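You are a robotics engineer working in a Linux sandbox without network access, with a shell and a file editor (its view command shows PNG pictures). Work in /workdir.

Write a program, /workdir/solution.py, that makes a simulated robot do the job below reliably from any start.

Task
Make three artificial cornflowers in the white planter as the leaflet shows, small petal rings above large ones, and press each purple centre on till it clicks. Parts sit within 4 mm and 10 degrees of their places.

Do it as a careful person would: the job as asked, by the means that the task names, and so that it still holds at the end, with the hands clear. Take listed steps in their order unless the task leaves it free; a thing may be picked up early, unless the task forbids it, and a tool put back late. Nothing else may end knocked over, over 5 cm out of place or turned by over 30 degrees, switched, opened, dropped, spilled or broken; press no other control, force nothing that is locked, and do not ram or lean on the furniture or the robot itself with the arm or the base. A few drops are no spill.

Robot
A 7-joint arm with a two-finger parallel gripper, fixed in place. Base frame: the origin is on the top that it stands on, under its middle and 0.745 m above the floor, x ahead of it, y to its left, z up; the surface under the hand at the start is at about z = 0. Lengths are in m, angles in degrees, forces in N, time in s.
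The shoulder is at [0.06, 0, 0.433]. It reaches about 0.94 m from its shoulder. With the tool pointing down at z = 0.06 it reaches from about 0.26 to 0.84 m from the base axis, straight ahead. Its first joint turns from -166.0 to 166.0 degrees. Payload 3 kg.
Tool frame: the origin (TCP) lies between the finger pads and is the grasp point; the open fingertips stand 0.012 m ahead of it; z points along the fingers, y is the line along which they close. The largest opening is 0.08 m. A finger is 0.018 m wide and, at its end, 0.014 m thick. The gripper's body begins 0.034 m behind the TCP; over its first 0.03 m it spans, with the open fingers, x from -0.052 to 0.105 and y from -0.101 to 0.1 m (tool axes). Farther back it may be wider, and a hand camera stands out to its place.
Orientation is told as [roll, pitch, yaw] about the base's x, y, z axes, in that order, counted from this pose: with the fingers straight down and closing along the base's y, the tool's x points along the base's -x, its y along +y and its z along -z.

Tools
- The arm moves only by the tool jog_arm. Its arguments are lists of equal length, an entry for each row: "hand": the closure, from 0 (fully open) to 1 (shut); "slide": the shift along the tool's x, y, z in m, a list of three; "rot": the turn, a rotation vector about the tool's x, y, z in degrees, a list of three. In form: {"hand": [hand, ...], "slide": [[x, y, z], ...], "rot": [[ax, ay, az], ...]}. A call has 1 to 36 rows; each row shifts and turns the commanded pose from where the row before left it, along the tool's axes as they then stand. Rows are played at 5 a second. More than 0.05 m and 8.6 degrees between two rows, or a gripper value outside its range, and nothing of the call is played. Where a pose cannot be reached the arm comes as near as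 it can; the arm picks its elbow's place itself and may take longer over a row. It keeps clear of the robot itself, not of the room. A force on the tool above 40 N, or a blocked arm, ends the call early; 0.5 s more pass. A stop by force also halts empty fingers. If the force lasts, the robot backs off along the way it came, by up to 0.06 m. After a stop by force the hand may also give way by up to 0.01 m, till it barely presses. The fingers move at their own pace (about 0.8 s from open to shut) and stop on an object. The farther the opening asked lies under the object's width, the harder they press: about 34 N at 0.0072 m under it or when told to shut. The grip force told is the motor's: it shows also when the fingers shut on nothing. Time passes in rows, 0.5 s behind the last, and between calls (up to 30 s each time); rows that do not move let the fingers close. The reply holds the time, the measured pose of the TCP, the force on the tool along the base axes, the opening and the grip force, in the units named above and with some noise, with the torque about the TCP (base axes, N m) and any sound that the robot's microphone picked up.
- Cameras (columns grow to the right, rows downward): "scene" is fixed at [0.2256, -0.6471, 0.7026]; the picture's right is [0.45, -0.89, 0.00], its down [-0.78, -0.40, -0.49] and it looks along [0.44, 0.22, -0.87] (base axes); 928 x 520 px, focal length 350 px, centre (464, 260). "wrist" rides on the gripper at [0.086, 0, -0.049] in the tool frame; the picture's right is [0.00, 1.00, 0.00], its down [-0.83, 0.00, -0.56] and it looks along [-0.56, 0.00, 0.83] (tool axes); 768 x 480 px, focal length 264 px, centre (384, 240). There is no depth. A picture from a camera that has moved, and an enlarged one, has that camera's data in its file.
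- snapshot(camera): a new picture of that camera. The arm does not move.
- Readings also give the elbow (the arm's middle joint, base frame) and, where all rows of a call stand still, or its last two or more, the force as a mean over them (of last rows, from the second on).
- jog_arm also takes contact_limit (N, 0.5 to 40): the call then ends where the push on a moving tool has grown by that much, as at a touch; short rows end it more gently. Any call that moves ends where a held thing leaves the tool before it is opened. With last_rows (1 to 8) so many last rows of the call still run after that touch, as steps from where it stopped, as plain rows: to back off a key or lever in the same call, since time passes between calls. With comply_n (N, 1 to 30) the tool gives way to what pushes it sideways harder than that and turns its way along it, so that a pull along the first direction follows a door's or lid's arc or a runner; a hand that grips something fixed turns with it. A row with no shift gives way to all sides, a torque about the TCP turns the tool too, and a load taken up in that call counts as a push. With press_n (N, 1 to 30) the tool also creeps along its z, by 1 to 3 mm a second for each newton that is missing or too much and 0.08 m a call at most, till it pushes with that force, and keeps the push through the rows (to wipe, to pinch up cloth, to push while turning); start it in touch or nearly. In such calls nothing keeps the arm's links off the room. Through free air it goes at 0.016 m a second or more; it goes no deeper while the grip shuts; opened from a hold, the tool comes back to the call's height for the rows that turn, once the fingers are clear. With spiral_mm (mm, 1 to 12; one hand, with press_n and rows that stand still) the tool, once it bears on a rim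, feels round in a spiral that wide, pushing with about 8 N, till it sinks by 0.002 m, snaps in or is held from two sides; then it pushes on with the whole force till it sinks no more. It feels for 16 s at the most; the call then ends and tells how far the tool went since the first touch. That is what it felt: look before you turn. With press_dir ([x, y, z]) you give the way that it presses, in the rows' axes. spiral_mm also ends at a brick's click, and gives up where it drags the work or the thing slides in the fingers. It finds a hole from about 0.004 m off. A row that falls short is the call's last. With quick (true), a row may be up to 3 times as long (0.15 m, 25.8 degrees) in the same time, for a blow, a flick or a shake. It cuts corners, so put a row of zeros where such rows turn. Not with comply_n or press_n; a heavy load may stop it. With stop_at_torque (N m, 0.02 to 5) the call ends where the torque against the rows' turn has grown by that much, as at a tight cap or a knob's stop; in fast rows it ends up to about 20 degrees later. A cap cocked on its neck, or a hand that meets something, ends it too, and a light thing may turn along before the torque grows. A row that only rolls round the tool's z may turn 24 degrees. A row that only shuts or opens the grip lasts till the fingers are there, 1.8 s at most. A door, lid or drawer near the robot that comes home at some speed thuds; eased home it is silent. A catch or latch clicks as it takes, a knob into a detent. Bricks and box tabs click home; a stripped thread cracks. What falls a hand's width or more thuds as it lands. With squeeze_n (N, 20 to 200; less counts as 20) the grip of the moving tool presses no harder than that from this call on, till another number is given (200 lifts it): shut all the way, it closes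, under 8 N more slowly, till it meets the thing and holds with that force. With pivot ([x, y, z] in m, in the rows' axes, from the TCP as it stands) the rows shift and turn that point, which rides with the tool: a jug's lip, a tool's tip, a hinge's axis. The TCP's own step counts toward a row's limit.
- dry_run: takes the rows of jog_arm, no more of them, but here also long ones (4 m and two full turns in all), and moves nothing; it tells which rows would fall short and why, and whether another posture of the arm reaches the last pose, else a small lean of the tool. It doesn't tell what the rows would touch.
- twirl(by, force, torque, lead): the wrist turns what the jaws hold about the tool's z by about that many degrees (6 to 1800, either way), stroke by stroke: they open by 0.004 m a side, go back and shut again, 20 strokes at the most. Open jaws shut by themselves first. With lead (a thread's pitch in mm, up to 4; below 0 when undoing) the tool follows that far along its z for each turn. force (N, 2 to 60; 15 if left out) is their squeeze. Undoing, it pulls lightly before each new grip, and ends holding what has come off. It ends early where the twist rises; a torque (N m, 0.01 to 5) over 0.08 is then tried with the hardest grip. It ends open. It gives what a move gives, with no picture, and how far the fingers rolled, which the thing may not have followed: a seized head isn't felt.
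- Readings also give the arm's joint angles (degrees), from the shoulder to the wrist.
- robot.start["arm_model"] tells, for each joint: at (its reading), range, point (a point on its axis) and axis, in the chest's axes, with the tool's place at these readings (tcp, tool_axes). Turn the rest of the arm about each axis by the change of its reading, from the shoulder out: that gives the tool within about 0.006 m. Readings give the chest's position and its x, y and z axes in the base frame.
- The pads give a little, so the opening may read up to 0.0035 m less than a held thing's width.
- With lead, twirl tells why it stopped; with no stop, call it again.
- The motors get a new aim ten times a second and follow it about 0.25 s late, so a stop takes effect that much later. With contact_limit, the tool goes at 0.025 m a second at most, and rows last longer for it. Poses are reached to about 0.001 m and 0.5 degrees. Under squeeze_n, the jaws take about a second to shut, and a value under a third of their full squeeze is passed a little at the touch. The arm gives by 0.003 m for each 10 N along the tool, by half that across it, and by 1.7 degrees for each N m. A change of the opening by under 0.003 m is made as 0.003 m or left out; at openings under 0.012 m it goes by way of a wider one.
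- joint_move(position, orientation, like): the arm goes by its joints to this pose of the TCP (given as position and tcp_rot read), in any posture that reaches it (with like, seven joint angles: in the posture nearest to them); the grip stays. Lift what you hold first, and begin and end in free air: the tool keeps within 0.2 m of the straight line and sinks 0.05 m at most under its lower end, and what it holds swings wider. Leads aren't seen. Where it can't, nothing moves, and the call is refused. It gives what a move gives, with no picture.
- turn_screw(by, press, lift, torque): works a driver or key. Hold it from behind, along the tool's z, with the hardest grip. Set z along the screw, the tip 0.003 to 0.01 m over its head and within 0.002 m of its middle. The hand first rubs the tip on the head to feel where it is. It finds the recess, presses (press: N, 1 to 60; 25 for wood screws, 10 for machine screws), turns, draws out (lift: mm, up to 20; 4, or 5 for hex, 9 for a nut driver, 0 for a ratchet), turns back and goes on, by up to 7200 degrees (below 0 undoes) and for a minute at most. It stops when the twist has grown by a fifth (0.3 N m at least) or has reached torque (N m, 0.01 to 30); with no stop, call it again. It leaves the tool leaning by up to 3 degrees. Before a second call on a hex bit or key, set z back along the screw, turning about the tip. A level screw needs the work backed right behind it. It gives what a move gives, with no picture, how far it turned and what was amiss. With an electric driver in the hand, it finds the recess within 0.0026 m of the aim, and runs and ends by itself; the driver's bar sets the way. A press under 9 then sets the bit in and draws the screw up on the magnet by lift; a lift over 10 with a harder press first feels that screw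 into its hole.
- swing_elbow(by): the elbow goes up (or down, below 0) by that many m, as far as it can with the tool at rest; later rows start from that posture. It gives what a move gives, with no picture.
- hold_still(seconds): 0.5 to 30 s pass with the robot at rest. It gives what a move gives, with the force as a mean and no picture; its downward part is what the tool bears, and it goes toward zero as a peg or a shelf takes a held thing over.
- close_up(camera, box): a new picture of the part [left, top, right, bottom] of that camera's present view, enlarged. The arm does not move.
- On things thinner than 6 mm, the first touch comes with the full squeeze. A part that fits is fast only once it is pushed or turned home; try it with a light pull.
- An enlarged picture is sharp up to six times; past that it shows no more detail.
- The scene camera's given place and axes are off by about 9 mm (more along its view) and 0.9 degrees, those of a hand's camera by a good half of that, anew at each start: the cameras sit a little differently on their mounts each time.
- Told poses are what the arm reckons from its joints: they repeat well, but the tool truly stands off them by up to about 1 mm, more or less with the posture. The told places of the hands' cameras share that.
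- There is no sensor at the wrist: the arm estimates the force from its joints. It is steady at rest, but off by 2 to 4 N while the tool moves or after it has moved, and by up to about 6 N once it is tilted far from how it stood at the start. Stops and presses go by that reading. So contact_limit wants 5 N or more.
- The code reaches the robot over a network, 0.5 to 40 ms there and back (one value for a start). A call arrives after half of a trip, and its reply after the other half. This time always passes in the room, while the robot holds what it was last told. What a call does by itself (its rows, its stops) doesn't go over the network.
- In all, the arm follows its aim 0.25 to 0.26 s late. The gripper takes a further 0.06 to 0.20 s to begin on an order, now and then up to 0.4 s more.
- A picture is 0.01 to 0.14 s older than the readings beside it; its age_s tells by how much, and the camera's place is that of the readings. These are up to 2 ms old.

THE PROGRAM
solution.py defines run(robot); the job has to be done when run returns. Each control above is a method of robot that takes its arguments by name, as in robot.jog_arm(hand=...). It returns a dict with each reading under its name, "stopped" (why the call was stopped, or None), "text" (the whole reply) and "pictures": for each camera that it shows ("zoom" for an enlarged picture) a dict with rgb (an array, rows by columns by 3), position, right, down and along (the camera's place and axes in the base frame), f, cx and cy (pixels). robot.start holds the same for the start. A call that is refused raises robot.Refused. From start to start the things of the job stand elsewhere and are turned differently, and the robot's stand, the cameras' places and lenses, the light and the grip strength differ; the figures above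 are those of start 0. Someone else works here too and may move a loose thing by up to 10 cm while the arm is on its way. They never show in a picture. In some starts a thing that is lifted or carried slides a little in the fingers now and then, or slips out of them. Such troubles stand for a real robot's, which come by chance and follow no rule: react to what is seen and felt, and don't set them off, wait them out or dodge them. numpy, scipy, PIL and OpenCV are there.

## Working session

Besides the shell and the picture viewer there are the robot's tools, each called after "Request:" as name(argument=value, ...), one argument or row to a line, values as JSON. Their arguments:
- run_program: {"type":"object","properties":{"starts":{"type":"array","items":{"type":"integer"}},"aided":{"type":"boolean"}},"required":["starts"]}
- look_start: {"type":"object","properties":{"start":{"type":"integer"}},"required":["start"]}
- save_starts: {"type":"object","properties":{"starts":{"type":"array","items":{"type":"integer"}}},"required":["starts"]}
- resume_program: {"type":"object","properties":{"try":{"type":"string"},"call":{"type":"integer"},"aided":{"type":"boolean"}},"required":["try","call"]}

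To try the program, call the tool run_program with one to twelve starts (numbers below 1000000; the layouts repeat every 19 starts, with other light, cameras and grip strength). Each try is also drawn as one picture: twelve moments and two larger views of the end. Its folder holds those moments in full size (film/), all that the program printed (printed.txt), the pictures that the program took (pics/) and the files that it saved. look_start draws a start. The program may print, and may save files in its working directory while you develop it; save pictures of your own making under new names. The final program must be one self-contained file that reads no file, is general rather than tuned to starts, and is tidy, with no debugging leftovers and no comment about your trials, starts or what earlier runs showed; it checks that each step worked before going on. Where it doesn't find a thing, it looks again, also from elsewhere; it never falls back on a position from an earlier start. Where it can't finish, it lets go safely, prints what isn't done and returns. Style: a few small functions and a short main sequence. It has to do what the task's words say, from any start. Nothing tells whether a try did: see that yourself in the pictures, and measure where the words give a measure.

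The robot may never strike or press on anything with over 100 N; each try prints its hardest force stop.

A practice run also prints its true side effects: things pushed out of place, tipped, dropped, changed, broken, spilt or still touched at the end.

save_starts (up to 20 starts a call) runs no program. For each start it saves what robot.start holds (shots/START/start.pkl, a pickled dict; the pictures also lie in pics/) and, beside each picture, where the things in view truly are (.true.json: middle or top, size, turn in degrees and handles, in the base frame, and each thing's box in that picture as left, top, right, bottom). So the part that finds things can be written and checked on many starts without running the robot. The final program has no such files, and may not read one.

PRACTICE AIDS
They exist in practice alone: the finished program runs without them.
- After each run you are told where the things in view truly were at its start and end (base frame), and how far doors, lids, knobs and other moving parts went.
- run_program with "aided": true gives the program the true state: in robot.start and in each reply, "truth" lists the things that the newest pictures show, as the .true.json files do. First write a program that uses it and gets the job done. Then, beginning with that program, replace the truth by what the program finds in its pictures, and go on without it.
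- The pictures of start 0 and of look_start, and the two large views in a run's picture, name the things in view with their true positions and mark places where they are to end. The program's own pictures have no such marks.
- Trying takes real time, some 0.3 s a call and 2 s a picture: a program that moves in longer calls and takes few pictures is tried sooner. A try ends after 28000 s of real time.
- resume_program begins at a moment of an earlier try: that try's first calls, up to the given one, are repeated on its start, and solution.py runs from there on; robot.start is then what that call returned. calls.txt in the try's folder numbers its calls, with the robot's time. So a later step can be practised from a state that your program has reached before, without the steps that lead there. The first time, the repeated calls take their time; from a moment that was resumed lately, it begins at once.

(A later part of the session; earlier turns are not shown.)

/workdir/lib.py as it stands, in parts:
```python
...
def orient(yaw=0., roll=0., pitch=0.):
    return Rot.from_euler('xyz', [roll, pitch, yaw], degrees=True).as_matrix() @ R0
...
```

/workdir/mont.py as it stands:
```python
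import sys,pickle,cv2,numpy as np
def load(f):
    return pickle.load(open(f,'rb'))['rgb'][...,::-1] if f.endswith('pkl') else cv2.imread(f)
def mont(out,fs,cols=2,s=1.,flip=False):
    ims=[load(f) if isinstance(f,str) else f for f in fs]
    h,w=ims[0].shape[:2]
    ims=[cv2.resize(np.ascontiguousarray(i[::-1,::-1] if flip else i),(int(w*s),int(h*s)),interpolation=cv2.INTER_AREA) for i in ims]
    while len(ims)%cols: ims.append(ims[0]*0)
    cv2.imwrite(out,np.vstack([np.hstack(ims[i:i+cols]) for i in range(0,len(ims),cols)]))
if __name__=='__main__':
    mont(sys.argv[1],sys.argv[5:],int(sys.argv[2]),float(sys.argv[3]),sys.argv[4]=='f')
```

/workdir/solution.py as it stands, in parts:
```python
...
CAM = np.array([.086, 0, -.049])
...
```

View /workdir/v/a.png

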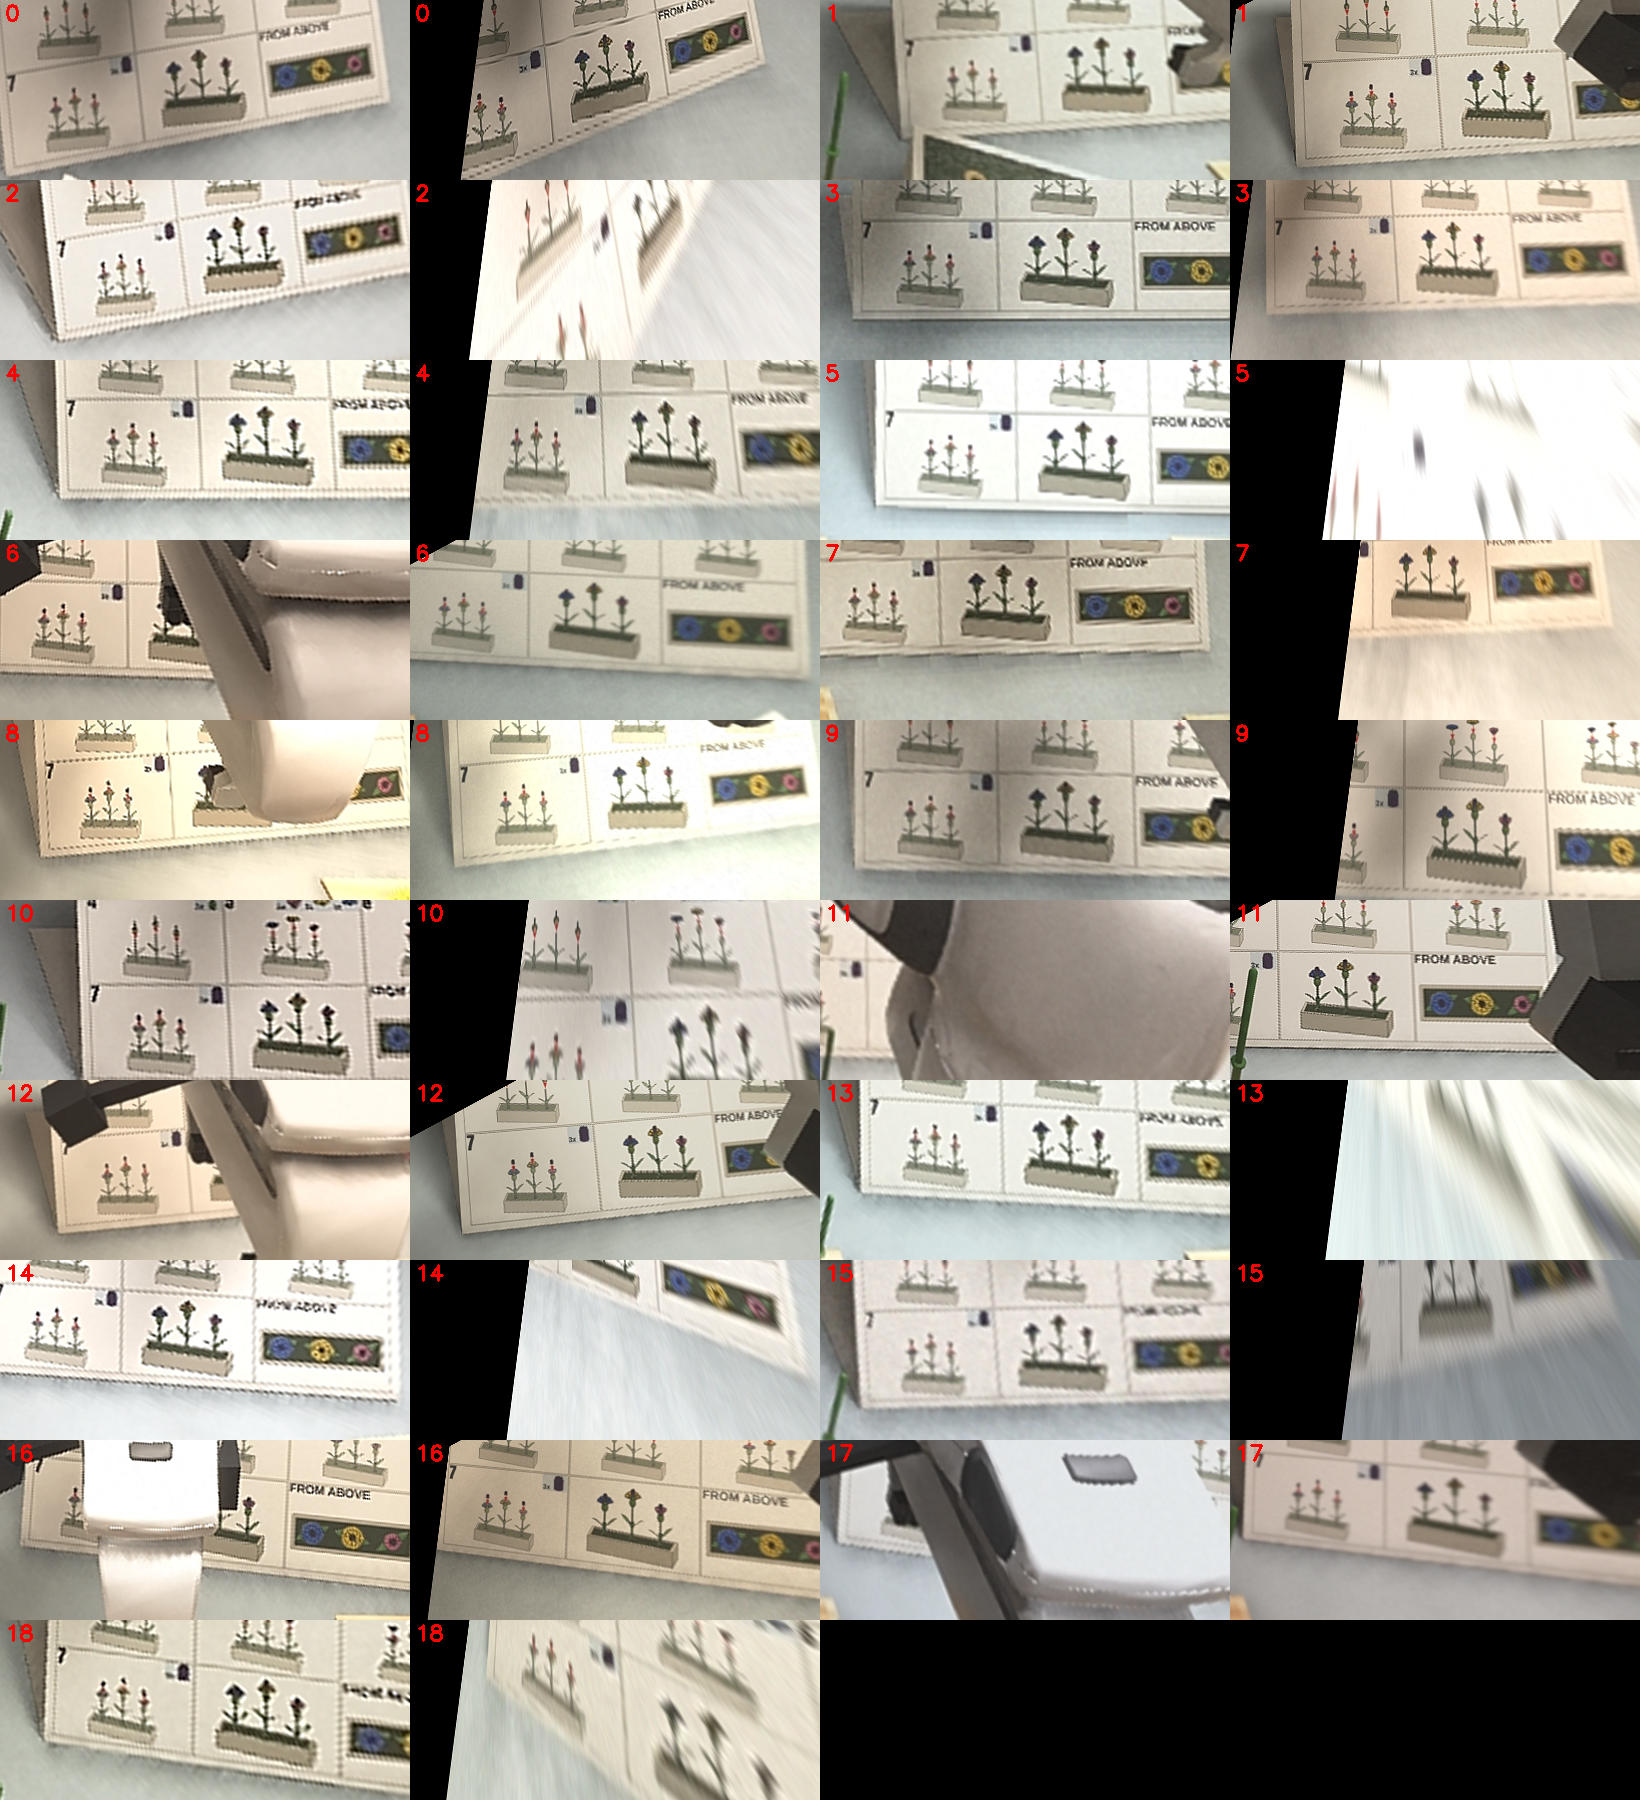

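```bash
cd /workdir; D=runs/006_start17; python3 mont.py v/a.png 4 .55 f $D/survey.pkl $D/cal0.pkl $D/stem[02]0.pkl $D/green[03].pkl $D/petal[0145].pkl runs/006_start5/petal0.pkl runs/006_start5/leaflet.pkl
cat > kin.py <<'EOF'
import pickle,numpy as np
from lib import *
from scipy.optimize import least_squares
st=pickle.load(open('shots/0/start.pkl','rb')); M=st['arm_model']
def fk(q):
    R=np.eye(3); t=np.zeros(3); pts=[]
    for a,p,d in zip(M['axis'],M['point'],np.array(q)-M['at']):
        Q=Rot.from_rotvec(np.array(a)*d,degrees=True).as_matrix(); p=np.array(p)
        pts.append(R@p+t+[0,0,.433]); t=t+R@(p-Q@p); R=R@Q
    return R@M['tcp']+t+[0,0,.433], R@np.array(M['tool_axes']).T, pts
def ik(p,yaw,pitch=0,roll=0,q3=0):
    R=orient(yaw,roll,pitch); az=np.degrees(np.arctan2(p[1],p[0]-.06))
    def f(x):
        P,Q,_=fk(np.insert(x,2,q3)); return np.r_[(P-p)*1000,Rot.from_matrix(Q@R.T).as_rotvec(degrees=True)]
    s=least_squares(f,[az-q3,20,130,0,40,az-yaw]); return np.insert(s.x,2,q3).round().astype(int),round(np.abs(s.fun).max(),1)
if __name__=='__main__':
    print('stem near base')
    for p in ([.068,-.216,.12],[.068,-.216,.15],[.143,-.216,.15],[.215,-.218,.185]):
        az=np.degrees(np.arctan2(p[1],p[0]-.06))
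        for off,pitch in ((180,-20),(180,-30),(180,-40),(155,-30),(155,-40),(140,-40)):
            print(p,off,pitch,*ik(np.array(p),az+off,pitch))
    print('leaf')
    for p in ([.087,-.286,.03],[.087,-.286,.06],[.087,-.286,.1],[.087,-.35,.2],[.173,-.286,.1],[.2,-.285,.15]): print(p,*ik(np.array(p),0))
    print('far')
    for p in ([.79,-.44,.022],[.79,-.44,.06],[.785,-.34,.022],[.71,-.44,.022]):
        az=np.degrees(np.arctan2(p[1],p[0]-.06))
        for off,pitch in ((180,10),(180,20),(180,30),(160,20),(160,30),(0,-20),(0,-25)):
            print(p,off,pitch,*ik(np.array(p),az+off,pitch))
EOF
python3 kin.py
```

```text
stem near base
[0.068, -0.216, 0.12] 180 -20 [ -88   10    0  172    0   18 -180] 0.0
[0.068, -0.216, 0.12] 180 -30 [ -88   12    0  166    0   32 -180] 0.0
[0.068, -0.216, 0.12] 180 -40 [ -88   17    0  159    0   44 -180] 0.0
[0.068, -0.216, 0.12] 155 -30 [ -91   12    0  166   21   32 -179] 0.0
[0.068, -0.216, 0.12] 155 -40 [ -94   16    0  160   17   44 -178] 0.0
[0.068, -0.216, 0.12] 140 -40 [ -98   16    0  161   29   43 -178] 0.0
[0.068, -0.216, 0.15] 180 -20 [ -88    0    0  174    0   26 -180] 0.0
[0.068, -0.216, 0.15] 180 -30 [ -88    5    0  167    0   38 -180] 0.0
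[0.068, -0.216, 0.15] 180 -40 [ -88   10    0  160    0   50 -180] 0.0
[0.068, -0.216, 0.15] 155 -30 [ -92    4    0  168   17   37 -175] 0.0
[0.068, -0.216, 0.15] 155 -40 [ -95    9    0  161   15   49 -176] 0.0
[0.068, -0.216, 0.15] 140 -40 [ -98    9    0  163   25   47 -175] 0.0
[0.143, -0.216, 0.15] 180 -20 [ -69    2    0  171    0   27 -180] 0.0
[0.143, -0.216, 0.15] 180 -30 [ -69    6    0  165    0   39 -180] 0.0
[0.143, -0.216, 0.15] 180 -40 [ -69   11    0  158    0   51 -180] 0.0
[0.143, -0.216, 0.15] 155 -30 [ -73    6    0  166   17   38 -175] 0.0
[0.143, -0.216, 0.15] 155 -40 [ -76   11    0  159   15   50 -176] 0.0
[0.143, -0.216, 0.15] 140 -40 [ -79   10    0  161   25   48 -174] 0.0
[0.215, -0.218, 0.185] 180 -20 [ -55   -3    0  166    0   37 -180] 0.0
[0.215, -0.218, 0.185] 180 -30 [ -55    2    0  159    0   49 -180] 0.0
[0.215, -0.218, 0.185] 180 -40 [ -55    8    0  152    0   60 -180] 0.0
[0.215, -0.218, 0.185] 155 -30 [ -59    1    0  160   14   47 -172] 0.0
[0.215, -0.218, 0.185] 155 -40 [ -61    7    0  154   14   58 -173] 0.0
[0.215, -0.218, 0.185] 140 -40 [ -65    6    0  156   23   56 -169] 0.0
leaf
[0.087, -0.286, 0.03] [-85  40   0 162   0 -22 -85] 0.0
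[0.087, -0.286, 0.06] [-85  32   0 166   0 -18 -85] 0.0
[0.087, -0.286, 0.1] [-85  21   0 170   0 -11 -85] 0.0
[0.087, -0.35, 0.2] [-86  -2   0 165   0  17 -86] 0.0
[0.173, -0.286, 0.1] [-68  21   0 167   0  -8 -68] 0.0
[0.2, -0.285, 0.15] [-64   8   0 169   0   3 -64] 0.0
far
[0.79, -0.44, 0.022] 180 10 [ -31   97    0   27    0   31 -180] 13.8
[0.79, -0.44, 0.022] 180 20 [ -31   97    0   27    0   27 -180] 7.8
[0.79, -0.44, 0.022] 180 30 [ -31   99    0   27    0   21 -180] 3.7
[0.79, -0.44, 0.022] 160 20 [ -31   97    0   27  -11   28 -152] 9.0
[0.79, -0.44, 0.022] 160 30 [ -31   99    0   26  -21   24 -144] 4.8
[0.79, -0.44, 0.022] 0 -20 [-31  97   0  27   0  27   0] 7.8
[0.79, -0.44, 0.022] 0 -25 [-31  98   0  27   0  24   0] 5.3
[0.79, -0.44, 0.06] 180 10 [ -31   92    0   27    0   39 -180] 10.1
[0.79, -0.44, 0.06] 180 20 [ -31   93    0   27    0   36 -180] 3.5
[0.79, -0.44, 0.06] 180 30 [ -31   87    0   42    0   22 -180] 0.0
[0.79, -0.44, 0.06] 160 20 [ -30   93    0   27  -11   37 -153] 4.6
[0.79, -0.44, 0.06] 160 30 [ -31   89    0   35  -21   29 -143] 0.0
[0.79, -0.44, 0.06] 0 -20 [-31  93   0  27   0  36   0] 3.5
[0.79, -0.44, 0.06] 0 -25 [-31  94   0  27   0  34   0] 0.4
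[0.785, -0.34, 0.022] 180 10 [ -25   86    0   41    0   43 -180] 0.0
[0.785, -0.34, 0.022] 180 20 [ -25   79    0   58    0   23 -180] 0.0
[0.785, -0.34, 0.022] 180 30 [ -25   78    0   65    0    7 -180] 0.0
[0.785, -0.34, 0.022] 160 20 [ -25   80    0   56  -16   26 -147] 0.0
[0.785, -0.34, 0.022] 160 30 [ -27   79    0   61  -39   15 -126] 0.0
[0.785, -0.34, 0.022] 0 -20 [-25  79   0  58   0  23   0] 0.0
[0.785, -0.34, 0.022] 0 -25 [-25  78   0  62   0  14   0] 0.0
[0.71, -0.44, 0.022] 180 10 [ -34   79    0   54    0   37 -180] 0.0
[0.71, -0.44, 0.022] 180 20 [ -34   75    0   66    0   19 -180] 0.0
[0.71, -0.44, 0.022] 180 30 [ -34   75    0   72    0    3 -180] 0.0
[0.71, -0.44, 0.022] 160 20 [ -34   76    0   64  -18   22 -145] 0.0
[0.71, -0.44, 0.022] 160 30 [ -36   75    0   67  -45   12 -120] 0.0
[0.71, -0.44, 0.022] 0 -20 [-34  75   0  66   0  19   0] 0.0
[0.71, -0.44, 0.022] 0 -25 [-34  75   0  69   0  11   0] 0.0
```

View /workdir/v/a.png

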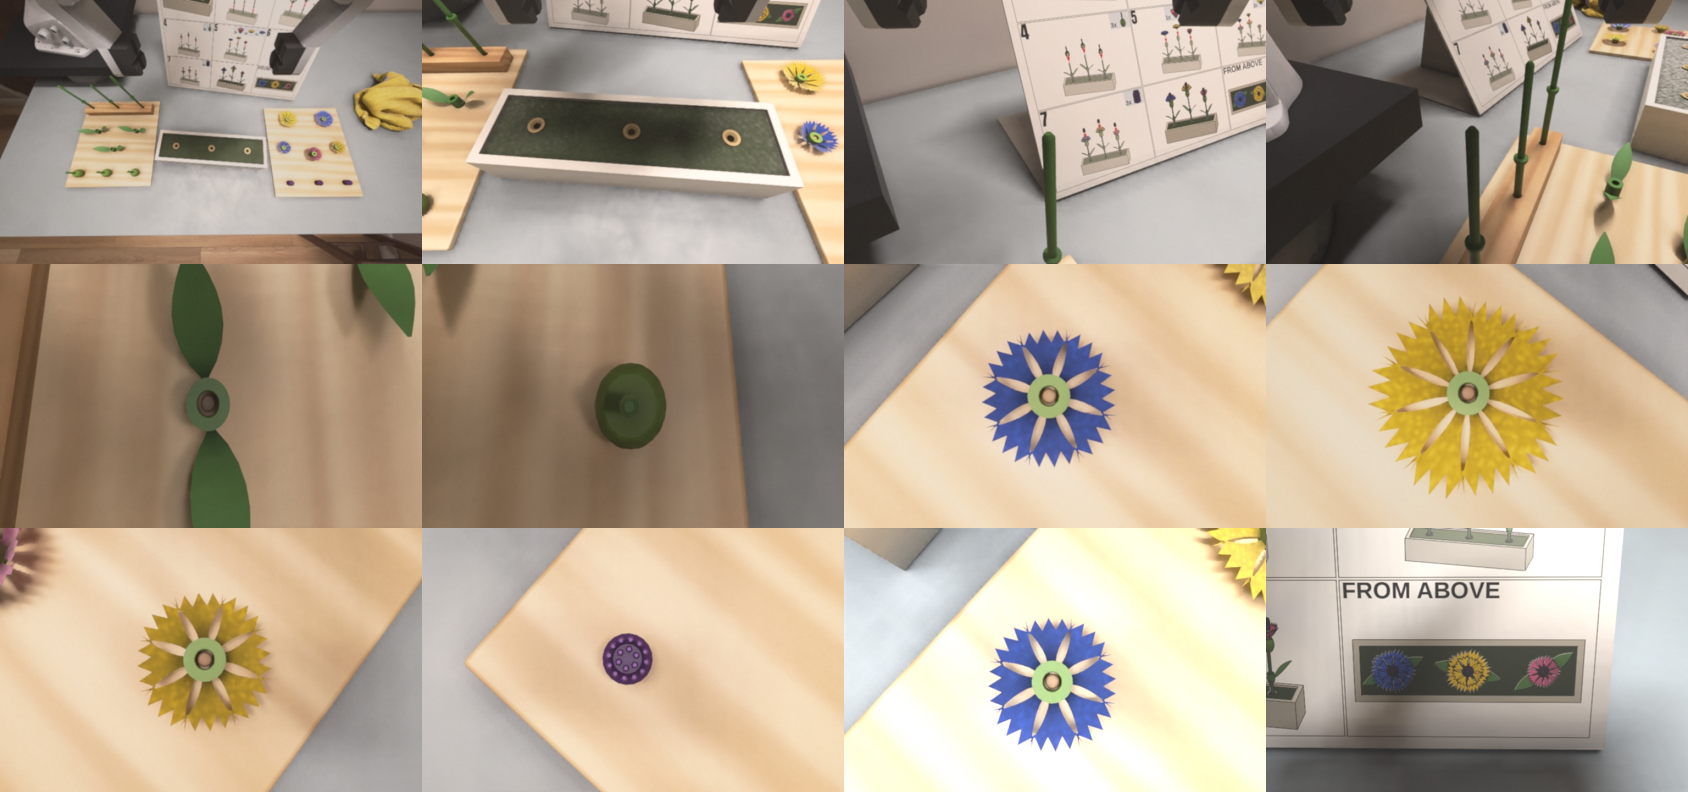

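```bash
cd /workdir; cat > t1.py <<'EOF'
import pickle,cv2,numpy as np
im=pickle.load(open('runs/006_start5/leaflet.pkl','rb'))['rgb'][::-1,::-1,::-1].copy()
k=768/422
src=np.float32([[1353-1266,639-528],[1592-1266,640-528],[1583-1266,702-528],[1355-1266,701-528]])*k
H=cv2.getPerspectiveTransform(src,np.float32([[50,50],[1450,50],[1450,450],[50,450]]))
o=cv2.warpPerspective(im,H,(1500,500),flags=cv2.INTER_CUBIC)
cv2.imwrite('v/a.png',np.clip((o/255.)**.7*300,0,255).astype('u1'))
EOF
python3 t1.py
cat > cal.py <<'EOF'
import pickle,cv2,numpy as np,sys
from scipy.optimize import least_squares
from scipy.spatial.transform import Rotation as Rot
from scipy import ndimage as ndi
def unit(v): return v/np.linalg.norm(v,axis=-1,keepdims=True)
class View:
    def __init__(s,c,m=np.zeros(6)):
        s.c=c; s.rgb=c['rgb']; A=Rot.from_matrix(np.array([c['right'],c['down'],c['along']]).T).as_matrix()
        s.p=c['position']+A@m[:3]; s.A=A@Rot.from_rotvec(m[3:6]).as_matrix(); s.f=c['f']*(1+(m[6] if len(m)>6 else 0)); s.o=np.array([c['cx'],c['cy']])-.5
    def pix(s,X):
        d=(X-s.p)@s.A; return s.o+s.f*d[...,:2]/np.maximum(d[...,2:],1e-4)
    def ray(s,uv):
        return unit(np.r_[(np.array(uv)-s.o)/s.f,1]@s.A.T)
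    def at(s,X,im=None):
        uv=s.pix(X).astype('f4'); return cv2.remap(s.rgb.astype('f4') if im is None else im,uv[...,0],uv[...,1],cv2.INTER_LINEAR)
def socket(v,P):
    a=np.arange(-60,61)*.0003
    X=P+np.stack(np.broadcast_arrays(a[None,:],a[:,None],0.),-1)
    im=v.at(X); red=np.log(im[...,0]+8)
    rr=np.hypot(a[None,:],a[:,None]); K=((rr>.0045)&(rr<.0072))*1.; K/=K.sum(); O=((rr>.0088)&(rr<.0105))*1.; I=(rr<.0022)*1.
    K=K-.6*O/O.sum()-.4*I/I.sum()
    sc=cv2.filter2D(red,-1,K.astype('f4')); j,i=np.unravel_index(sc.argmax(),sc.shape); C=X[j,i]
    t=np.linspace(0,2*np.pi,60,endpoint=False); D=np.stack([np.cos(t),np.sin(t),0*t],-1)
    r=np.arange(.0062,.0095,.00005)
    for _ in range(2):
        pr=v.at(C+D[:,None]*r[None,:,None])[...,0]
        g=-ndi.gaussian_filter1d(pr,3,axis=1,order=1); e=r[g.argmax(1)]
        Q=C+D*e[:,None]
        s=least_squares(lambda x:np.linalg.norm(Q[:,:2]-x[:2],axis=1)-x[2],[C[0],C[1],.0077],loss='cauchy',f_scale=.0001)
        C=np.r_[s.x[:2],C[2]]
    return C,s.x[2],np.median(np.abs(s.fun)),sc.max()
if __name__=='__main__':
  for run in ['005_start5','005_start8','005_start12','005_start17','006_start5','006_start17']:
    D='runs/'+run+'/'; L=lambda n:pickle.load(open(D+n+'.pkl','rb'))
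    t=[t for t in L('truth') if 'planter' in t['name']][0]; y=np.radians(t['yaw']); S=np.array([[t['centre'][0]+k*.09*np.cos(y),t['centre'][1]+k*.09*np.sin(y),.056] for k in(-1,0,1)])
    obs=[]
    for k in range(8):
        c=L(f'cal{k}'); v=View(c)
        for i in range(3):
            u=v.pix(S[i])
            if not(30<u[0]<738 and 30<u[1]<450): continue
            C,r,res,sc=socket(v,S[i]); obs.append((c,i,v.pix(C),r,res,sc))
    for nf in (0,1):
        def f(x):
            m=x[:6+nf]; P=x[7:].reshape(3,3); out=[]
            for c,i,u,*_ in obs:
                v=View(c,m); d=P[i]-v.p; out+=list(np.cross(v.ray(u),d)*1000)
            return np.array(out)
        s=least_squares(f,np.r_[np.zeros(7),S.ravel()],x_scale=.001,loss='soft_l1',f_scale=.2)
        P=s.x[7:].reshape(3,3)
        print(run,len(obs),(s.x[:3]*1000).round(2),np.degrees(s.x[3:6]).round(2),s.x[6].round(4),'rms',np.sqrt((s.fun**2).mean()*3).round(3),np.abs(s.fun).max().round(2),(P[1]-S[1]).round(4),P[:,2].round(4),np.linalg.norm(np.diff(P,axis=0),axis=1).round(4))
    print('   r',np.median([o[3] for o in obs]),'res',np.max([o[4] for o in obs]),'sc',np.min([o[5] for o in obs]))
EOF
python3 cal.py
```

```text
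005_start5 24 [-2.79  5.59  1.7 ] [-0.    0.71  0.33] 0.0425 rms 0.129 0.19 [ 0.0001 -0.0003 -0.0011] [0.0551 0.0549 0.0548] [0.0917 0.0917]
005_start5 24 [-2.85  5.6   1.4 ] [0.01 0.72 0.33] 0.0027 rms 0.123 0.19 [ 0.0001 -0.0003 -0.001 ] [0.0551 0.055  0.0548] [0.0916 0.0916]
   r 0.00804471018539352 res 0.00014184743445648084 sc 0.6451315
005_start8 24 [-2.29  2.23  4.3 ] [ 0.09  0.06 -0.12] -0.0533 rms 0.14 0.21 [-0.0009  0.0007 -0.0026] [0.0535 0.0534 0.0534] [0.0922 0.0923]
005_start8 24 [-2.27  2.23  4.37] [ 0.08  0.05 -0.12] -0.0008 rms 0.14 0.21 [-0.0009  0.0007 -0.0026] [0.0535 0.0534 0.0534] [0.0923 0.0923]
   r 0.008143442429917536 res 9.240050654965495e-05 sc 0.6795395
005_start12 23 [-3.13  2.02  3.78] [0.52 0.04 0.27] -0.0114 rms 0.208 0.34 [-0.0008  0.0001 -0.0016] [0.0543 0.0544 0.0545] [0.0921 0.0921]
005_start12 23 [-3.14  2.02  3.73] [0.52 0.05 0.26] 0.0004 rms 0.208 0.33 [-0.0008  0.0001 -0.0016] [0.0543 0.0544 0.0544] [0.0921 0.0921]
   r 0.008150822349327716 res 9.432895401343972e-05 sc 0.74823457
005_start17 24 [-1.5  -2.72  6.84] [ 0.17 -0.12  0.4 ] 0.0027 rms 0.133 0.21 [ 0.0008  0.0014 -0.0027] [0.0533 0.0533 0.0533] [0.0924 0.0924]
005_start17 24 [-1.49 -2.72  6.9 ] [ 0.17 -0.12  0.4 ] -0.0006 rms 0.133 0.21 [ 0.0008  0.0014 -0.0027] [0.0533 0.0533 0.0533] [0.0924 0.0924]
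   r 0.00847109786587685 res 0.00012315955129399338 sc 0.66710854
006_start5 24 [-2.82  5.17  1.56] [-0.09  0.74  0.31] -0.0954 rms 0.149 0.17 [ 0.0002 -0.0003 -0.0016] [0.0546 0.0544 0.0544] [0.0919 0.092 ]
006_start5 24 [-2.86  5.2   1.36] [-0.08  0.75  0.3 ] 0.0019 rms 0.147 0.19 [ 0.0001 -0.0003 -0.0015] [0.0546 0.0545 0.0544] [0.0918 0.0919]
   r 0.008033545572013617 res 0.00012938067542605115 sc 0.6583195
006_start17 24 [-2.09 -2.58  6.82] [0.16 0.04 0.43] 0.0827 rms 0.171 0.34 [ 0.0008  0.0014 -0.0024] [0.0536 0.0536 0.0537] [0.0922 0.0923]
006_start17 24 [-2.09 -2.58  6.84] [0.16 0.04 0.43] -0.0002 rms 0.171 0.34 [ 0.0008  0.0014 -0.0024] [0.0536 0.0536 0.0537] [0.0922 0.0923]
   r 0.008459403051028633 res 0.00011732429361467102 sc 0.66303056
```

View /workdir/v/a.png

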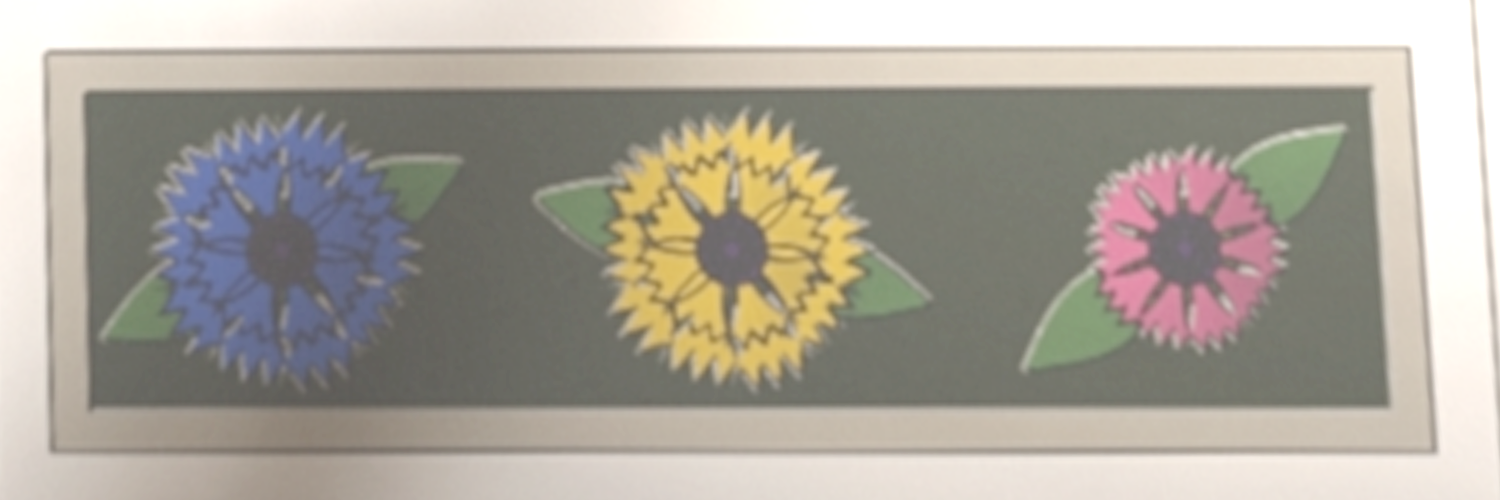

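```bash
cd /workdir; cat > base.py <<'EOF'
import numpy as np, cv2, pickle
from scipy import ndimage as ndi
from scipy.optimize import least_squares
from scipy.spatial.transform import Rotation as Rot
UP = np.array([0., 0., 1.]); CAM = np.array([.086, 0, -.049])
CAM_AXES = Rot.from_matrix([[0, -.8286, -.56], [1, 0, 0], [0, -.56, .8286]]).as_matrix()
def unit(v): return v / np.linalg.norm(v, axis=-1, keepdims=True)
def turn(e): return Rot.from_euler('xyz', e, degrees=True).as_matrix() @ np.diag([-1., 1., -1.])
def azimuth(p): return np.degrees(np.arctan2(p[1], p[0] - .06))
def brief(r):
    extra = [l for l in r['text'].split('\n') if l.split(':')[0] not in ('time_s', 'position', 'tcp_rot', 'force', 'torque', 'width', 'grip_force', 'joint angles', 'elbow', 'chest position', 'chest axes', "joints allow a turn about the tool's z of", 'mean force', 'stops so far')]
    return f"t={r['time_s']} p={r['position']} r={r['tcp_rot']} j={[round(x) for x in r['joint angles']]} F={r['force']} w={r['width']} g={r['grip_force']} {[e[:150] for e in extra] or ''}"
def save(name, c): pickle.dump(c, open(name + '.pkl', 'wb'))
class View:
    def __init__(s, c, m):
        s.c = c; s.rgb = c['rgb'].astype('f4'); A = Rot.from_matrix(np.array([c['right'], c['down'], c['along']]).T).as_matrix()
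        s.p = c['position'] + A @ m[:3]; s.A = A @ Rot.from_rotvec(m[3:]).as_matrix(); s.f = c['f']; s.o = np.array([c['cx'], c['cy']]) - .5
    def pix(s, X):
        d = (X - s.p) @ s.A; return s.o + s.f * d[..., :2] / np.maximum(d[..., 2:], 1e-4)
    def at(s, X):
        uv = s.pix(X).astype('f4'); return cv2.remap(s.rgb, uv[..., 0], uv[..., 1], cv2.INTER_LINEAR)
class Arm:
    def __init__(s, robot):
        s.robot = robot; s.last = robot.start; s.hand = 0.; s.e = np.array(s.last['tcp_rot'], float); s.mount = np.zeros(6); s.n = 0
    @property
    def p(s): return np.array(s.last['position'], float)
    @property
    def R(s): return turn(s.last['tcp_rot'])
    def note(s, r):
        s.last = r
        b = brief(r)
        if b[-1] == ']': print('   !', b)
        return r
    def go(s, p, e=None, step=.045, rest=1, **kw):
        s.e = s.e if e is None else np.array(e, float); e0 = np.array(s.last['tcp_rot'], float)
        n = max(1, int(np.ceil(max(np.linalg.norm(p - s.p) / step, np.linalg.norm(s.e - e0) / 8))))
        Rs = [turn(e0 + (s.e - e0) * i / n) for i in range(n + 1)]
        sl = [(R.T @ (p - s.p) / n).tolist() for R in Rs[:-1]] + [[0, 0, 0]] * rest
        ro = [Rot.from_matrix(A.T @ B).as_rotvec(degrees=True).tolist() for A, B in zip(Rs, Rs[1:])] + [[0, 0, 0]] * rest
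        for k in range(0, len(sl), 36):
            s.note(s.robot.jog_arm(hand=[s.hand] * len(sl[k:k + 36]), slide=sl[k:k + 36], rot=ro[k:k + 36], **kw))
            if s.last['stopped'] or 'out of reach' in s.last['text']: return False
        return True
    def fine(s, p, e=None):
        s.go(p, e)
        for _ in range(3):
            if np.linalg.norm(s.p - p) < .00025: break
            s.go(p)
    def swing(s, p, e):
        s.e = np.array(e, float); az = azimuth(p)
        s.note(s.robot.joint_move(position=list(map(float, p)), orientation=list(map(float, e)), like=[az, 15, 0, 140, 0, 35, az - e[2]]))
    def travel(s, p, e, z):
        def via(q):
            d = q[:2] - [.06, 0]; r = np.linalg.norm(d); return np.r_[[.06, 0] + d / r * np.clip(r, .36, .72), max(z, q[2])]
        s.go(via(s.p), rest=0); s.swing(via(p), e); s.go(p, e)
    def wait(s, t=.5): return s.note(s.robot.hold_still(seconds=t))
    def grip(s, width, **kw):
        s.hand = float(np.clip(1 - width / .08, 0, 1))
        return s.note(s.robot.jog_arm(hand=[s.hand] * 2, slide=[[0, 0, 0]] * 2, rot=[[0, 0, 0]] * 2, **kw))
    def look(s, X, z, tag):
        A = s.R @ CAM_AXES; d = (X - s.p - s.R @ CAM - A @ s.mount[:3]) @ A
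        half = np.array([384, 240]) / z
        c = np.clip([384, 240] + 264.2 * d[:2] / d[2], half, [768, 480] - half)
        r = s.robot.close_up(camera='wrist', box=[float(x) for x in np.r_[c - half, c + half]]); s.truth = r.get('truth')
        c = r['pictures']['zoom']; s.n += 1
        save(f'{s.n:03d}_{tag}', c | dict(mount=s.mount, X=X, p=s.p, e=s.last['tcp_rot'], w=s.last['width'], truth=s.truth))
        return View(c, s.mount)
def green(im): return (im[..., 1] - np.maximum(im[..., 0], im[..., 2])) / (im[..., 1] + 15)
def purple(im): return (np.minimum(im[..., 0], im[..., 2]) - im[..., 1]) / (im[..., 2] + 15)
def cream(im): return np.log(im[..., 0] + 8) * .3
def disc(v, P, radius, feature, reach=.012):
    px = .0003; n = int((reach + radius + .003) / px); a = np.arange(-n, n + 1) * px
    X = P + np.stack(np.broadcast_arrays(a[None, :], a[:, None], 0.), -1)
    m = int((radius + .003) / px); rr = np.hypot(a[None, n - m:n + m + 1], a[n - m:n + m + 1, None])
    I = (rr < radius - .0004) & (rr > radius - .0028); O = (rr > radius + .0008) & (rr < radius + .003)
    sc = cv2.filter2D(np.clip(feature(v.at(X)), -.05, 9), -1, (I / I.sum() - O / O.sum()).astype('f4'))[m:-m, m:-m]
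    j, i = np.unravel_index(sc.argmax(), sc.shape); C = X[j + m, i + m]
    t = np.linspace(0, 2 * np.pi, 90, endpoint=False); D = np.stack([np.cos(t), np.sin(t), 0 * t], -1)
    r = radius + np.arange(-.0015, .0015, .00004)
    for _ in range(2):
        g = -ndi.gaussian_filter1d(feature(v.at(C + D[:, None] * r[None, :, None])), 3, axis=1, order=1)
        Q = C + D * r[g.argmax(1), None]
        s = least_squares(lambda x: np.linalg.norm(Q[:, :2] - x[:2], axis=1) - x[2], [C[0], C[1], radius], loss='cauchy', f_scale=.0001)
        C = np.r_[s.x[:2], C[2]]
    return C, s.x[2], np.mean(np.abs(s.fun) < .00025), sc.max()
def rod(v, P, length, reach=.012):
    d = P - v.p; side = unit(np.cross(d, UP)); px = .0001
    a = np.arange(-reach - .006, reach + .006, px); h = np.arange(reach + .004, -reach - length, -px)
    X = P + a[None, :, None] * side + h[:, None, None] * UP
    G = np.clip(cv2.GaussianBlur(green(cv2.GaussianBlur(v.at(X), (0, 0), 1)), (0, 0), 1), 0, .2)
    ka = np.abs(np.arange(-50, 51) * px)[None, :]; kh = np.arange(30, -int(length / px), -1)[:, None] * px
    I = (ka < .002) & (kh < -.002); O = (ka > .003) & (kh < 0); T = (kh > .0003) & (ka < .0025); Q = (kh < -.0005) & (kh > -.003) & (ka < .0015)
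    sc = cv2.matchTemplate(G, (I / I.sum() - O / O.sum() + .6 * (Q / Q.sum() - T / T.sum())).astype('f4'), cv2.TM_CCORR)
    j, i = np.unravel_index(sc.argmax(), sc.shape); j += 30; i += 50
    im = v.at(X); E = np.linalg.norm(ndi.gaussian_filter(np.sqrt(im), (2, 1.2, 0), order=(0, 1, 0)), axis=-1)
    rows = np.arange(j + 30, min(j + int(length / px), len(h))); mid = np.full(len(rows), float(i))
    for w in (10, 5):
        k = np.round(mid).astype(int)[:, None] + np.arange(-w, w + 1)
        l, r = [np.take_along_axis(k + o, E[rows[:, None], np.clip(k + o, 0, len(a) - 1)].argmax(1)[:, None], 1)[:, 0] for o in (-25, 25)]
        s = least_squares(lambda x: np.r_[(l + r) / 2 - x[0] - x[1] * (rows - j), x[1] * 30], [i, 0], loss='cauchy')
        mid = s.x[0] + s.x[1] * (rows - j)
    col = int(round(s.x[0])); top = ndi.gaussian_filter1d(np.sqrt(im[:, col - 5:col + 6].mean(1)), 1.2, axis=0, order=1)
    lo = max(j - 12, 0); j = lo + np.linalg.norm(top, axis=1)[lo:j + 12].argmax()
    slope = -d[2] / np.hypot(*d[:2])
    tip = P + (a[0] + s.x[0] * px) * side + (h[j] - max(.0012 * slope, .0025 * slope - .002)) * UP
    return tip, unit(UP - s.x[1] * side), sc.max(), np.median(r - l) * px
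def meet(rays):
    M = [np.eye(3) - np.outer(d, d) for p, d in rays]
    X = np.linalg.solve(sum(M), sum(m @ p for m, (p, d) in zip(M, rays)))
    return X, max(np.linalg.norm(m @ (X - p)) for m, (p, d) in zip(M, rays))
def locate_rod(a, tip, e, length, back, up, tag):
    R = turn(e); rays = []; normals = []; info = []
    for sgn in (-1, 1):
        a.go(tip + up * UP + back * unit(R[:, 0] * [1, 1, 0]) + sgn * .032 * R[:, 1], e, rest=2)
        v = a.look(tip - UP * length / 2, 3, tag); T, axis, sc, w = rod(v, tip, length)
        rays.append((v.p, unit(T - v.p))); normals.append(np.cross(T - v.p, axis)); info.append((round(float(sc), 2), round(w * 1000, 2)))
    X, miss = meet(rays); axis = unit(np.cross(*normals)); axis *= np.sign(axis[2])
    print(tag, 'rod', X.round(4), 'off', (X - tip).round(4), 'axis', axis.round(3), 'miss', round(miss * 1000, 2), info)
    return X, axis
def calibrate(a, S):
    obs = []
    for yaw, pitch, h in [(80, 0, .13), (30, -20, .1), (10, 0, .14), (-45, 25, .13), (-60, -30, .08), (-100, 0, .13)]:
        a.swing(S[1] + h * UP, [0, pitch, yaw]); a.wait(); v = a.look(S[1], 1.4, 'cal')
        for i in range(3):
            u = v.pix(S[i])
            if 30 < u[0] < 738 and 30 < u[1] < 450:
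                C, r, ok, sc = disc(v, S[i], .008, cream)
                if ok > .5: obs.append((v, i, unit(C - v.p) @ v.A))
    def f(x):
        Q = Rot.from_rotvec(x[3:6]).as_matrix()
        return np.concatenate([np.cross(v.A @ Q @ d, x[6 + 3 * i:9 + 3 * i] - v.p - v.A @ x[:3]) for v, i, d in obs]) * 1000
    s = least_squares(f, np.r_[np.zeros(6), S.ravel()], x_scale=.001, loss='soft_l1', f_scale=.2); a.mount = s.x[:6]
    print('cal', len(obs), (s.x[:3] * 1000).round(2), np.degrees(s.x[3:6]).round(2), np.abs(s.fun).max().round(2), s.x[6:].round(4))
    return s.x[6:].reshape(3, 3)
EOF
cat > main1.py <<'EOF'
def run(robot):
    a = Arm(robot); P = lambda tag: print(tag, brief(a.last))
    def true(word, near):
        T = [t for t in a.truth if word in t['name']]
        if not T: return None
        t = min(T, key=lambda t: np.linalg.norm(np.array(t['centre'][:2]) - near[:2])); return (t['centre'], t['yaw'], t['tilt'], t['foot_top_z'])
    a.go(np.r_[a.p[:2], max(a.p[2], .34)]); a.swing(np.array([.42, -.36, .36]), [0, 15, 90]); a.wait()
    a.look(np.array([.42, -.36, 0]), 1.01, 'survey'); T = list(a.truth)
    a.look(np.array([.7, -.43, 0]), 4, 'survey'); T += [t for t in a.truth if 'centre' in t['name'] and t['centre'] not in [u['centre'] for u in T]]
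    get = lambda w: sorted([t for t in T if w in t['name']], key=lambda t: t['centre'][0])
    t = get('planter')[0]; y = np.radians(t['yaw']); S = np.array([[t['centre'][0] + k * .092 * np.cos(y), t['centre'][1] + k * .092 * np.sin(y), .054] for k in (-1, 0, 1)])
    S = calibrate(a, S); yaw0 = np.degrees(np.arctan2(*(S[2] - S[0])[1::-1])); tips = [None] * 3
    side = [yaw0 - 50, yaw0 - 60, yaw0 - 50]
    def touch(dist, limit=5, step=.0015):
        z = a.p[2]; ok = a.go(a.p - dist * UP, step=step, rest=0, contact_limit=limit); a.wait(); print('   touch', round(z - a.p[2], 4), 'of', dist, a.last['force']); return ok
    st = get('flower stem')
    for t, k in ((st[2], 1), (st[1], 2), (st[0], 0)):
        L = t['size'][2]; tip = np.r_[t['centre'][:2], .008 + L]; e = [0, -35, azimuth(tip) + 170]; R = turn(e); out = unit(R[:, 0] * [1, 1, 0])
        a.grip(.04); a.travel(tip + .025 * UP + .04 * out, e, .25)
        tip, axis = locate_rod(a, tip, e, .04, .03, .025, 'stem')
        G = tip - .016 * axis; a.go(tip + .02 * UP); a.fine(G); a.grip(0, squeeze_n=20); a.wait(); P('grip'); a.look(a.p - .05 * UP, 1.01, 'held_stem')
        foot = a.R.T @ (tip - L * axis - a.p)
        a.go(a.p + .035 * axis, step=.01); a.go(a.p + .03 * UP + .02 * out)
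        e = [0, -35, side[k]]; goal = S[k] - turn(e) @ foot
        a.travel(goal + .015 * UP, e, .34); a.fine(goal + .006 * UP); a.look(a.p - .05 * UP, 1.01, 'over_stem'); print(true('stem', S[k]))
        touch(.05); P('in'); tips[k] = np.r_[S[k][:2], a.p[2] + .016]
        a.go(a.p + .0005 * UP); a.grip(.03); a.go(a.p + .05 * UP); a.look(tips[k], 1.01, 'done'); print(true('stem', S[k]))
    def pick(t, z, radius, feature, e, gz, opening, tag, height=.13, ahead=0.):
        X = np.r_[t['centre'][:2], z]; le = e if tag != 'leaf' and tag != 'cup' else [0, 0, -90]
        if tag in ('leaf', 'cup'): height = .26
        else: le = [0, 20, azimuth(X) + 155]
        a.travel(X + height * UP - turn(le) @ CAM, le, .3); a.wait()
        v = a.look(X, 3 if height < .2 else 4, tag); C, r, ok, sc = disc(v, X, radius, feature); print(tag, 'disc', C.round(4), (C - X).round(4), round(r, 5), ok, round(float(sc), 2))
        a.grip(opening); G = np.r_[C[:2], gz] - ahead * turn(e)[:, 2]
        a.go(G + .06 * UP, e); a.fine(G + .02 * UP); a.fine(G); a.grip(0, squeeze_n=20); a.wait(); P('grip'); a.look(a.p, 3, 'held_' + tag)
        hold = a.R.T @ (np.r_[C[:2], .008] - a.p)
        a.go(a.p + .015 * UP, step=.005, rest=0); a.go(a.p + .04 * UP); return hold
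    def place(k, hold, e, length, depth, tag, word, opening):
        le = [0, -20, yaw0 - 90]
        a.travel(tips[k] + .06 * UP, le, .31)
        tips[k], axis = locate_rod(a, tips[k], le, length, .008, .055, 'tip_' + tag)
        goal = tips[k] - turn(e) @ hold
        a.go(goal + .025 * UP, e); a.fine(goal + .004 * UP); a.look(a.p - .01 * UP, 3, 'over_' + tag); print(true(word, tips[k]))
        touch(.004 + depth); P('on'); a.look(a.p - .01 * UP, 3, 'on_' + tag); print(true(word, tips[k]))
        a.grip(opening); a.wait(); a.go(a.p + .05 * UP); a.look(tips[k] - .04 * UP, 1.5, 'done_' + tag); print(true(word, tips[k]))
    for k, t in enumerate(get('leaf')):
        hold = pick(t, .022, .0062, green, [0, 0, t['yaw']], .0275, .03, 'leaf')
        place(k, hold, [0, 0, yaw0 + (25, -15, 35)[k]], .03, .04, 'leaf', 'leaf', .03)
    for k, t in enumerate(get('cup')):
        hold = pick(t, .021, .0106, green, [0, 0, 0], .044, .03, 'cup')
        place(k, hold, [0, 0, side[k]], .03, .03, 'cup', 'cup', .03); tips[k][2] = a.p[2] - .05 + .015
    for word, k, hub, gz, depth in (('large blue', 0, .009, .026, .024), ('large yellow', 1, .009, .026, .024), ('pink', 2, .018, .036, .024), ('small blue', 0, .009, .028, .015), ('small yellow', 1, .009, .028, .015)):
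        t = get(word)[0]; pitch = 15 if np.hypot(t['centre'][0] - .06, t['centre'][1]) > .76 else 0
        hold = pick(t, .008 + hub, .0062, green, [0, pitch, azimuth(t['centre']) + 160], gz, t['size'][0] + .016, 'ring')
        place(k, hold, [0, pitch, side[k]], .012, depth, 'ring', word, t['size'][0] + .012)
    for k, t in enumerate(get('centre')):
        pitch = (0, 15, 32)[k]
        hold = pick(t, .021, .007, purple, [0, pitch, azimuth(t['centre']) + 170], .021, .03, 'centre', ahead=.006)
        place(k, hold, [0, pitch, side[k]], .005, .006, 'centre', 'centre', .025)
        a.grip(0); a.fine(tips[k] + .03 * UP, [0, 0, side[k]])
        for limit in (6, 10, 10):
            touch(.012, limit, .001); P('press')
        a.go(a.p + .04 * UP); a.look(tips[k], 3, 'pressed'); print(true('centre', tips[k]))
    a.go(a.p + .08 * UP); print(' ' * 1500)
EOF
cat base.py main1.py > solution.py
```

```text
(no output)
```

Request:
run_program(
  starts=[17],
  aided=true,
)

```text
start 17: the program crashed; ended at 47 s after 43 calls; force stops 0; side effects: fl stem1 is still touched; picture: runs/007_start17/film.png
truly, at the start (base frame, m): flower planter middle [0.423, -0.349, 0.029], turned -5.0 degrees; short flower stem middle [0.143, -0.216, 0.073], turned 0.0 degrees; leaf pair middle [0.087, -0.286, 0.024], turned 8.0 degrees; flower cup middle [0.069, -0.406, 0.033], turned 0.0 degrees; large blue petal ring middle [0.766, -0.252, 0.015], turned 0.0 degrees; small blue petal ring middle [0.629, -0.34, 0.016], turned 0.0 degrees; long flower stem middle [0.215, -0.218, 0.091], turned 0.0 degrees; leaf pair middle [0.199, -0.285, 0.024], turned -6.0 degrees; flower cup middle [0.144, -0.406, 0.033], turned 0.0 degrees; large yellow petal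 ring middle [0.656, -0.252, 0.015], turned 0.0 degrees; small yellow petal ring middle [0.781, -0.34, 0.016], turned 0.0 degrees; short flower stem middle [0.068, -0.216, 0.073], turned 0.0 degrees; leaf pair middle [0.143, -0.341, 0.024], turned 3.0 degrees; flower cup middle [0.219, -0.405, 0.033], turned 0.0 degrees; pink bud ring middle [0.705, -0.36, 0.02], turned 0.0 degrees; flower centre middle [0.63, -0.435, 0.017], turned 0.0 degrees
truly, at the end (base frame, m): flower planter middle [0.423, -0.349, 0.029], turned -5.0 degrees; short flower stem middle [0.14, -0.216, 0.073], turned 1.0 degrees; leaf pair middle [0.085, -0.287, 0.024], turned 9.0 degrees; flower cup middle [0.067, -0.407, 0.033], turned 1.0 degrees; large blue petal ring middle [0.766, -0.252, 0.015], turned 0.0 degrees; small blue petal ring middle [0.629, -0.34, 0.016], turned 0.0 degrees; long flower stem middle [0.262, -0.297, 0.275], turned 2.0 degrees; leaf pair middle [0.197, -0.286, 0.024], turned -5.0 degrees; flower cup middle [0.142, -0.406, 0.033], turned 1.0 degrees; large yellow petal ring middle [0.656, -0.252, 0.015], turned 0.0 degrees; small yellow petal ring middle [0.781, -0.34, 0.016], turned 0.0 degrees; short flower stem middle [0.065, -0.217, 0.073], turned 1.0 degrees; leaf pair middle [0.142, -0.341, 0.024], turned 4.0 degrees; flower cup middle [0.217, -0.405, 0.033], turned 1.0 degrees; pink bud ring middle [0.705, -0.36, 0.02], turned 0.0 degrees; flower centre middle [0.63, -0.435, 0.017], turned 0.0 degrees
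cal 16 [-2.03 -2.46  6.62] [0.23 0.02 0.37] 0.23 [ 0.3315 -0.3402  0.0534  0.4237 -0.3476  0.0535  0.516  -0.355   0.0534]
stem rod [ 0.2132 -0.2193  0.1718] off [-0.0018 -0.0013 -0.0012] axis [-0.027 -0.037  0.999] miss 0.11 [(0.24, np.float64(5.3)), (0.23, np.float64(5.2))]
grip t=43.4 p=[0.2141, -0.2188, 0.1564] r=[-0.4, -35.3, 115.3] j=[-69, 11, 11, 155, 3, 49, -176] F=[2.6, -1.6, 0.5] w=0.0053 g=19.6 
Traceback (most recent call last):
  File "solution.py", line 159, in run
    a.travel(goal + .015 * UP, e, .34); a.fine(goal + .006 * UP); a.look(a.p - .05 * UP, 1.01, 'over_stem'); print(true('stem', S[k]))
    ~~~~~~~~^^^^^^^^^^^^^^^^^^^^^^^^^^
  File "solution.py", line 55, in travel
    s.go(via(s.p), rest=0); s.swing(via(p), e); s.go(p, e)
                            ~~~~~~~^^^^^^^^^^^
  File "solution.py", line 51, in swing
    s.note(s.robot.joint_move(position=list(map(float, p)), orientation=list(map(float, e)), like=[az, 15, 0, 140, 0, 35, az - e[2]]))
           ~~~~~~~~~~~~~~~~~~^^^^^^^^^^^^^^^^^^^^^^^^^^^^^^^^^^^^^^^^^^^^^^^^^^^^^^^^^^^^^^^^^^^^^^^^^^^^^^^^^^^^^^^^^^^^^^^^^^^^^^^^
Refused: it found no way there; nothing moved
```

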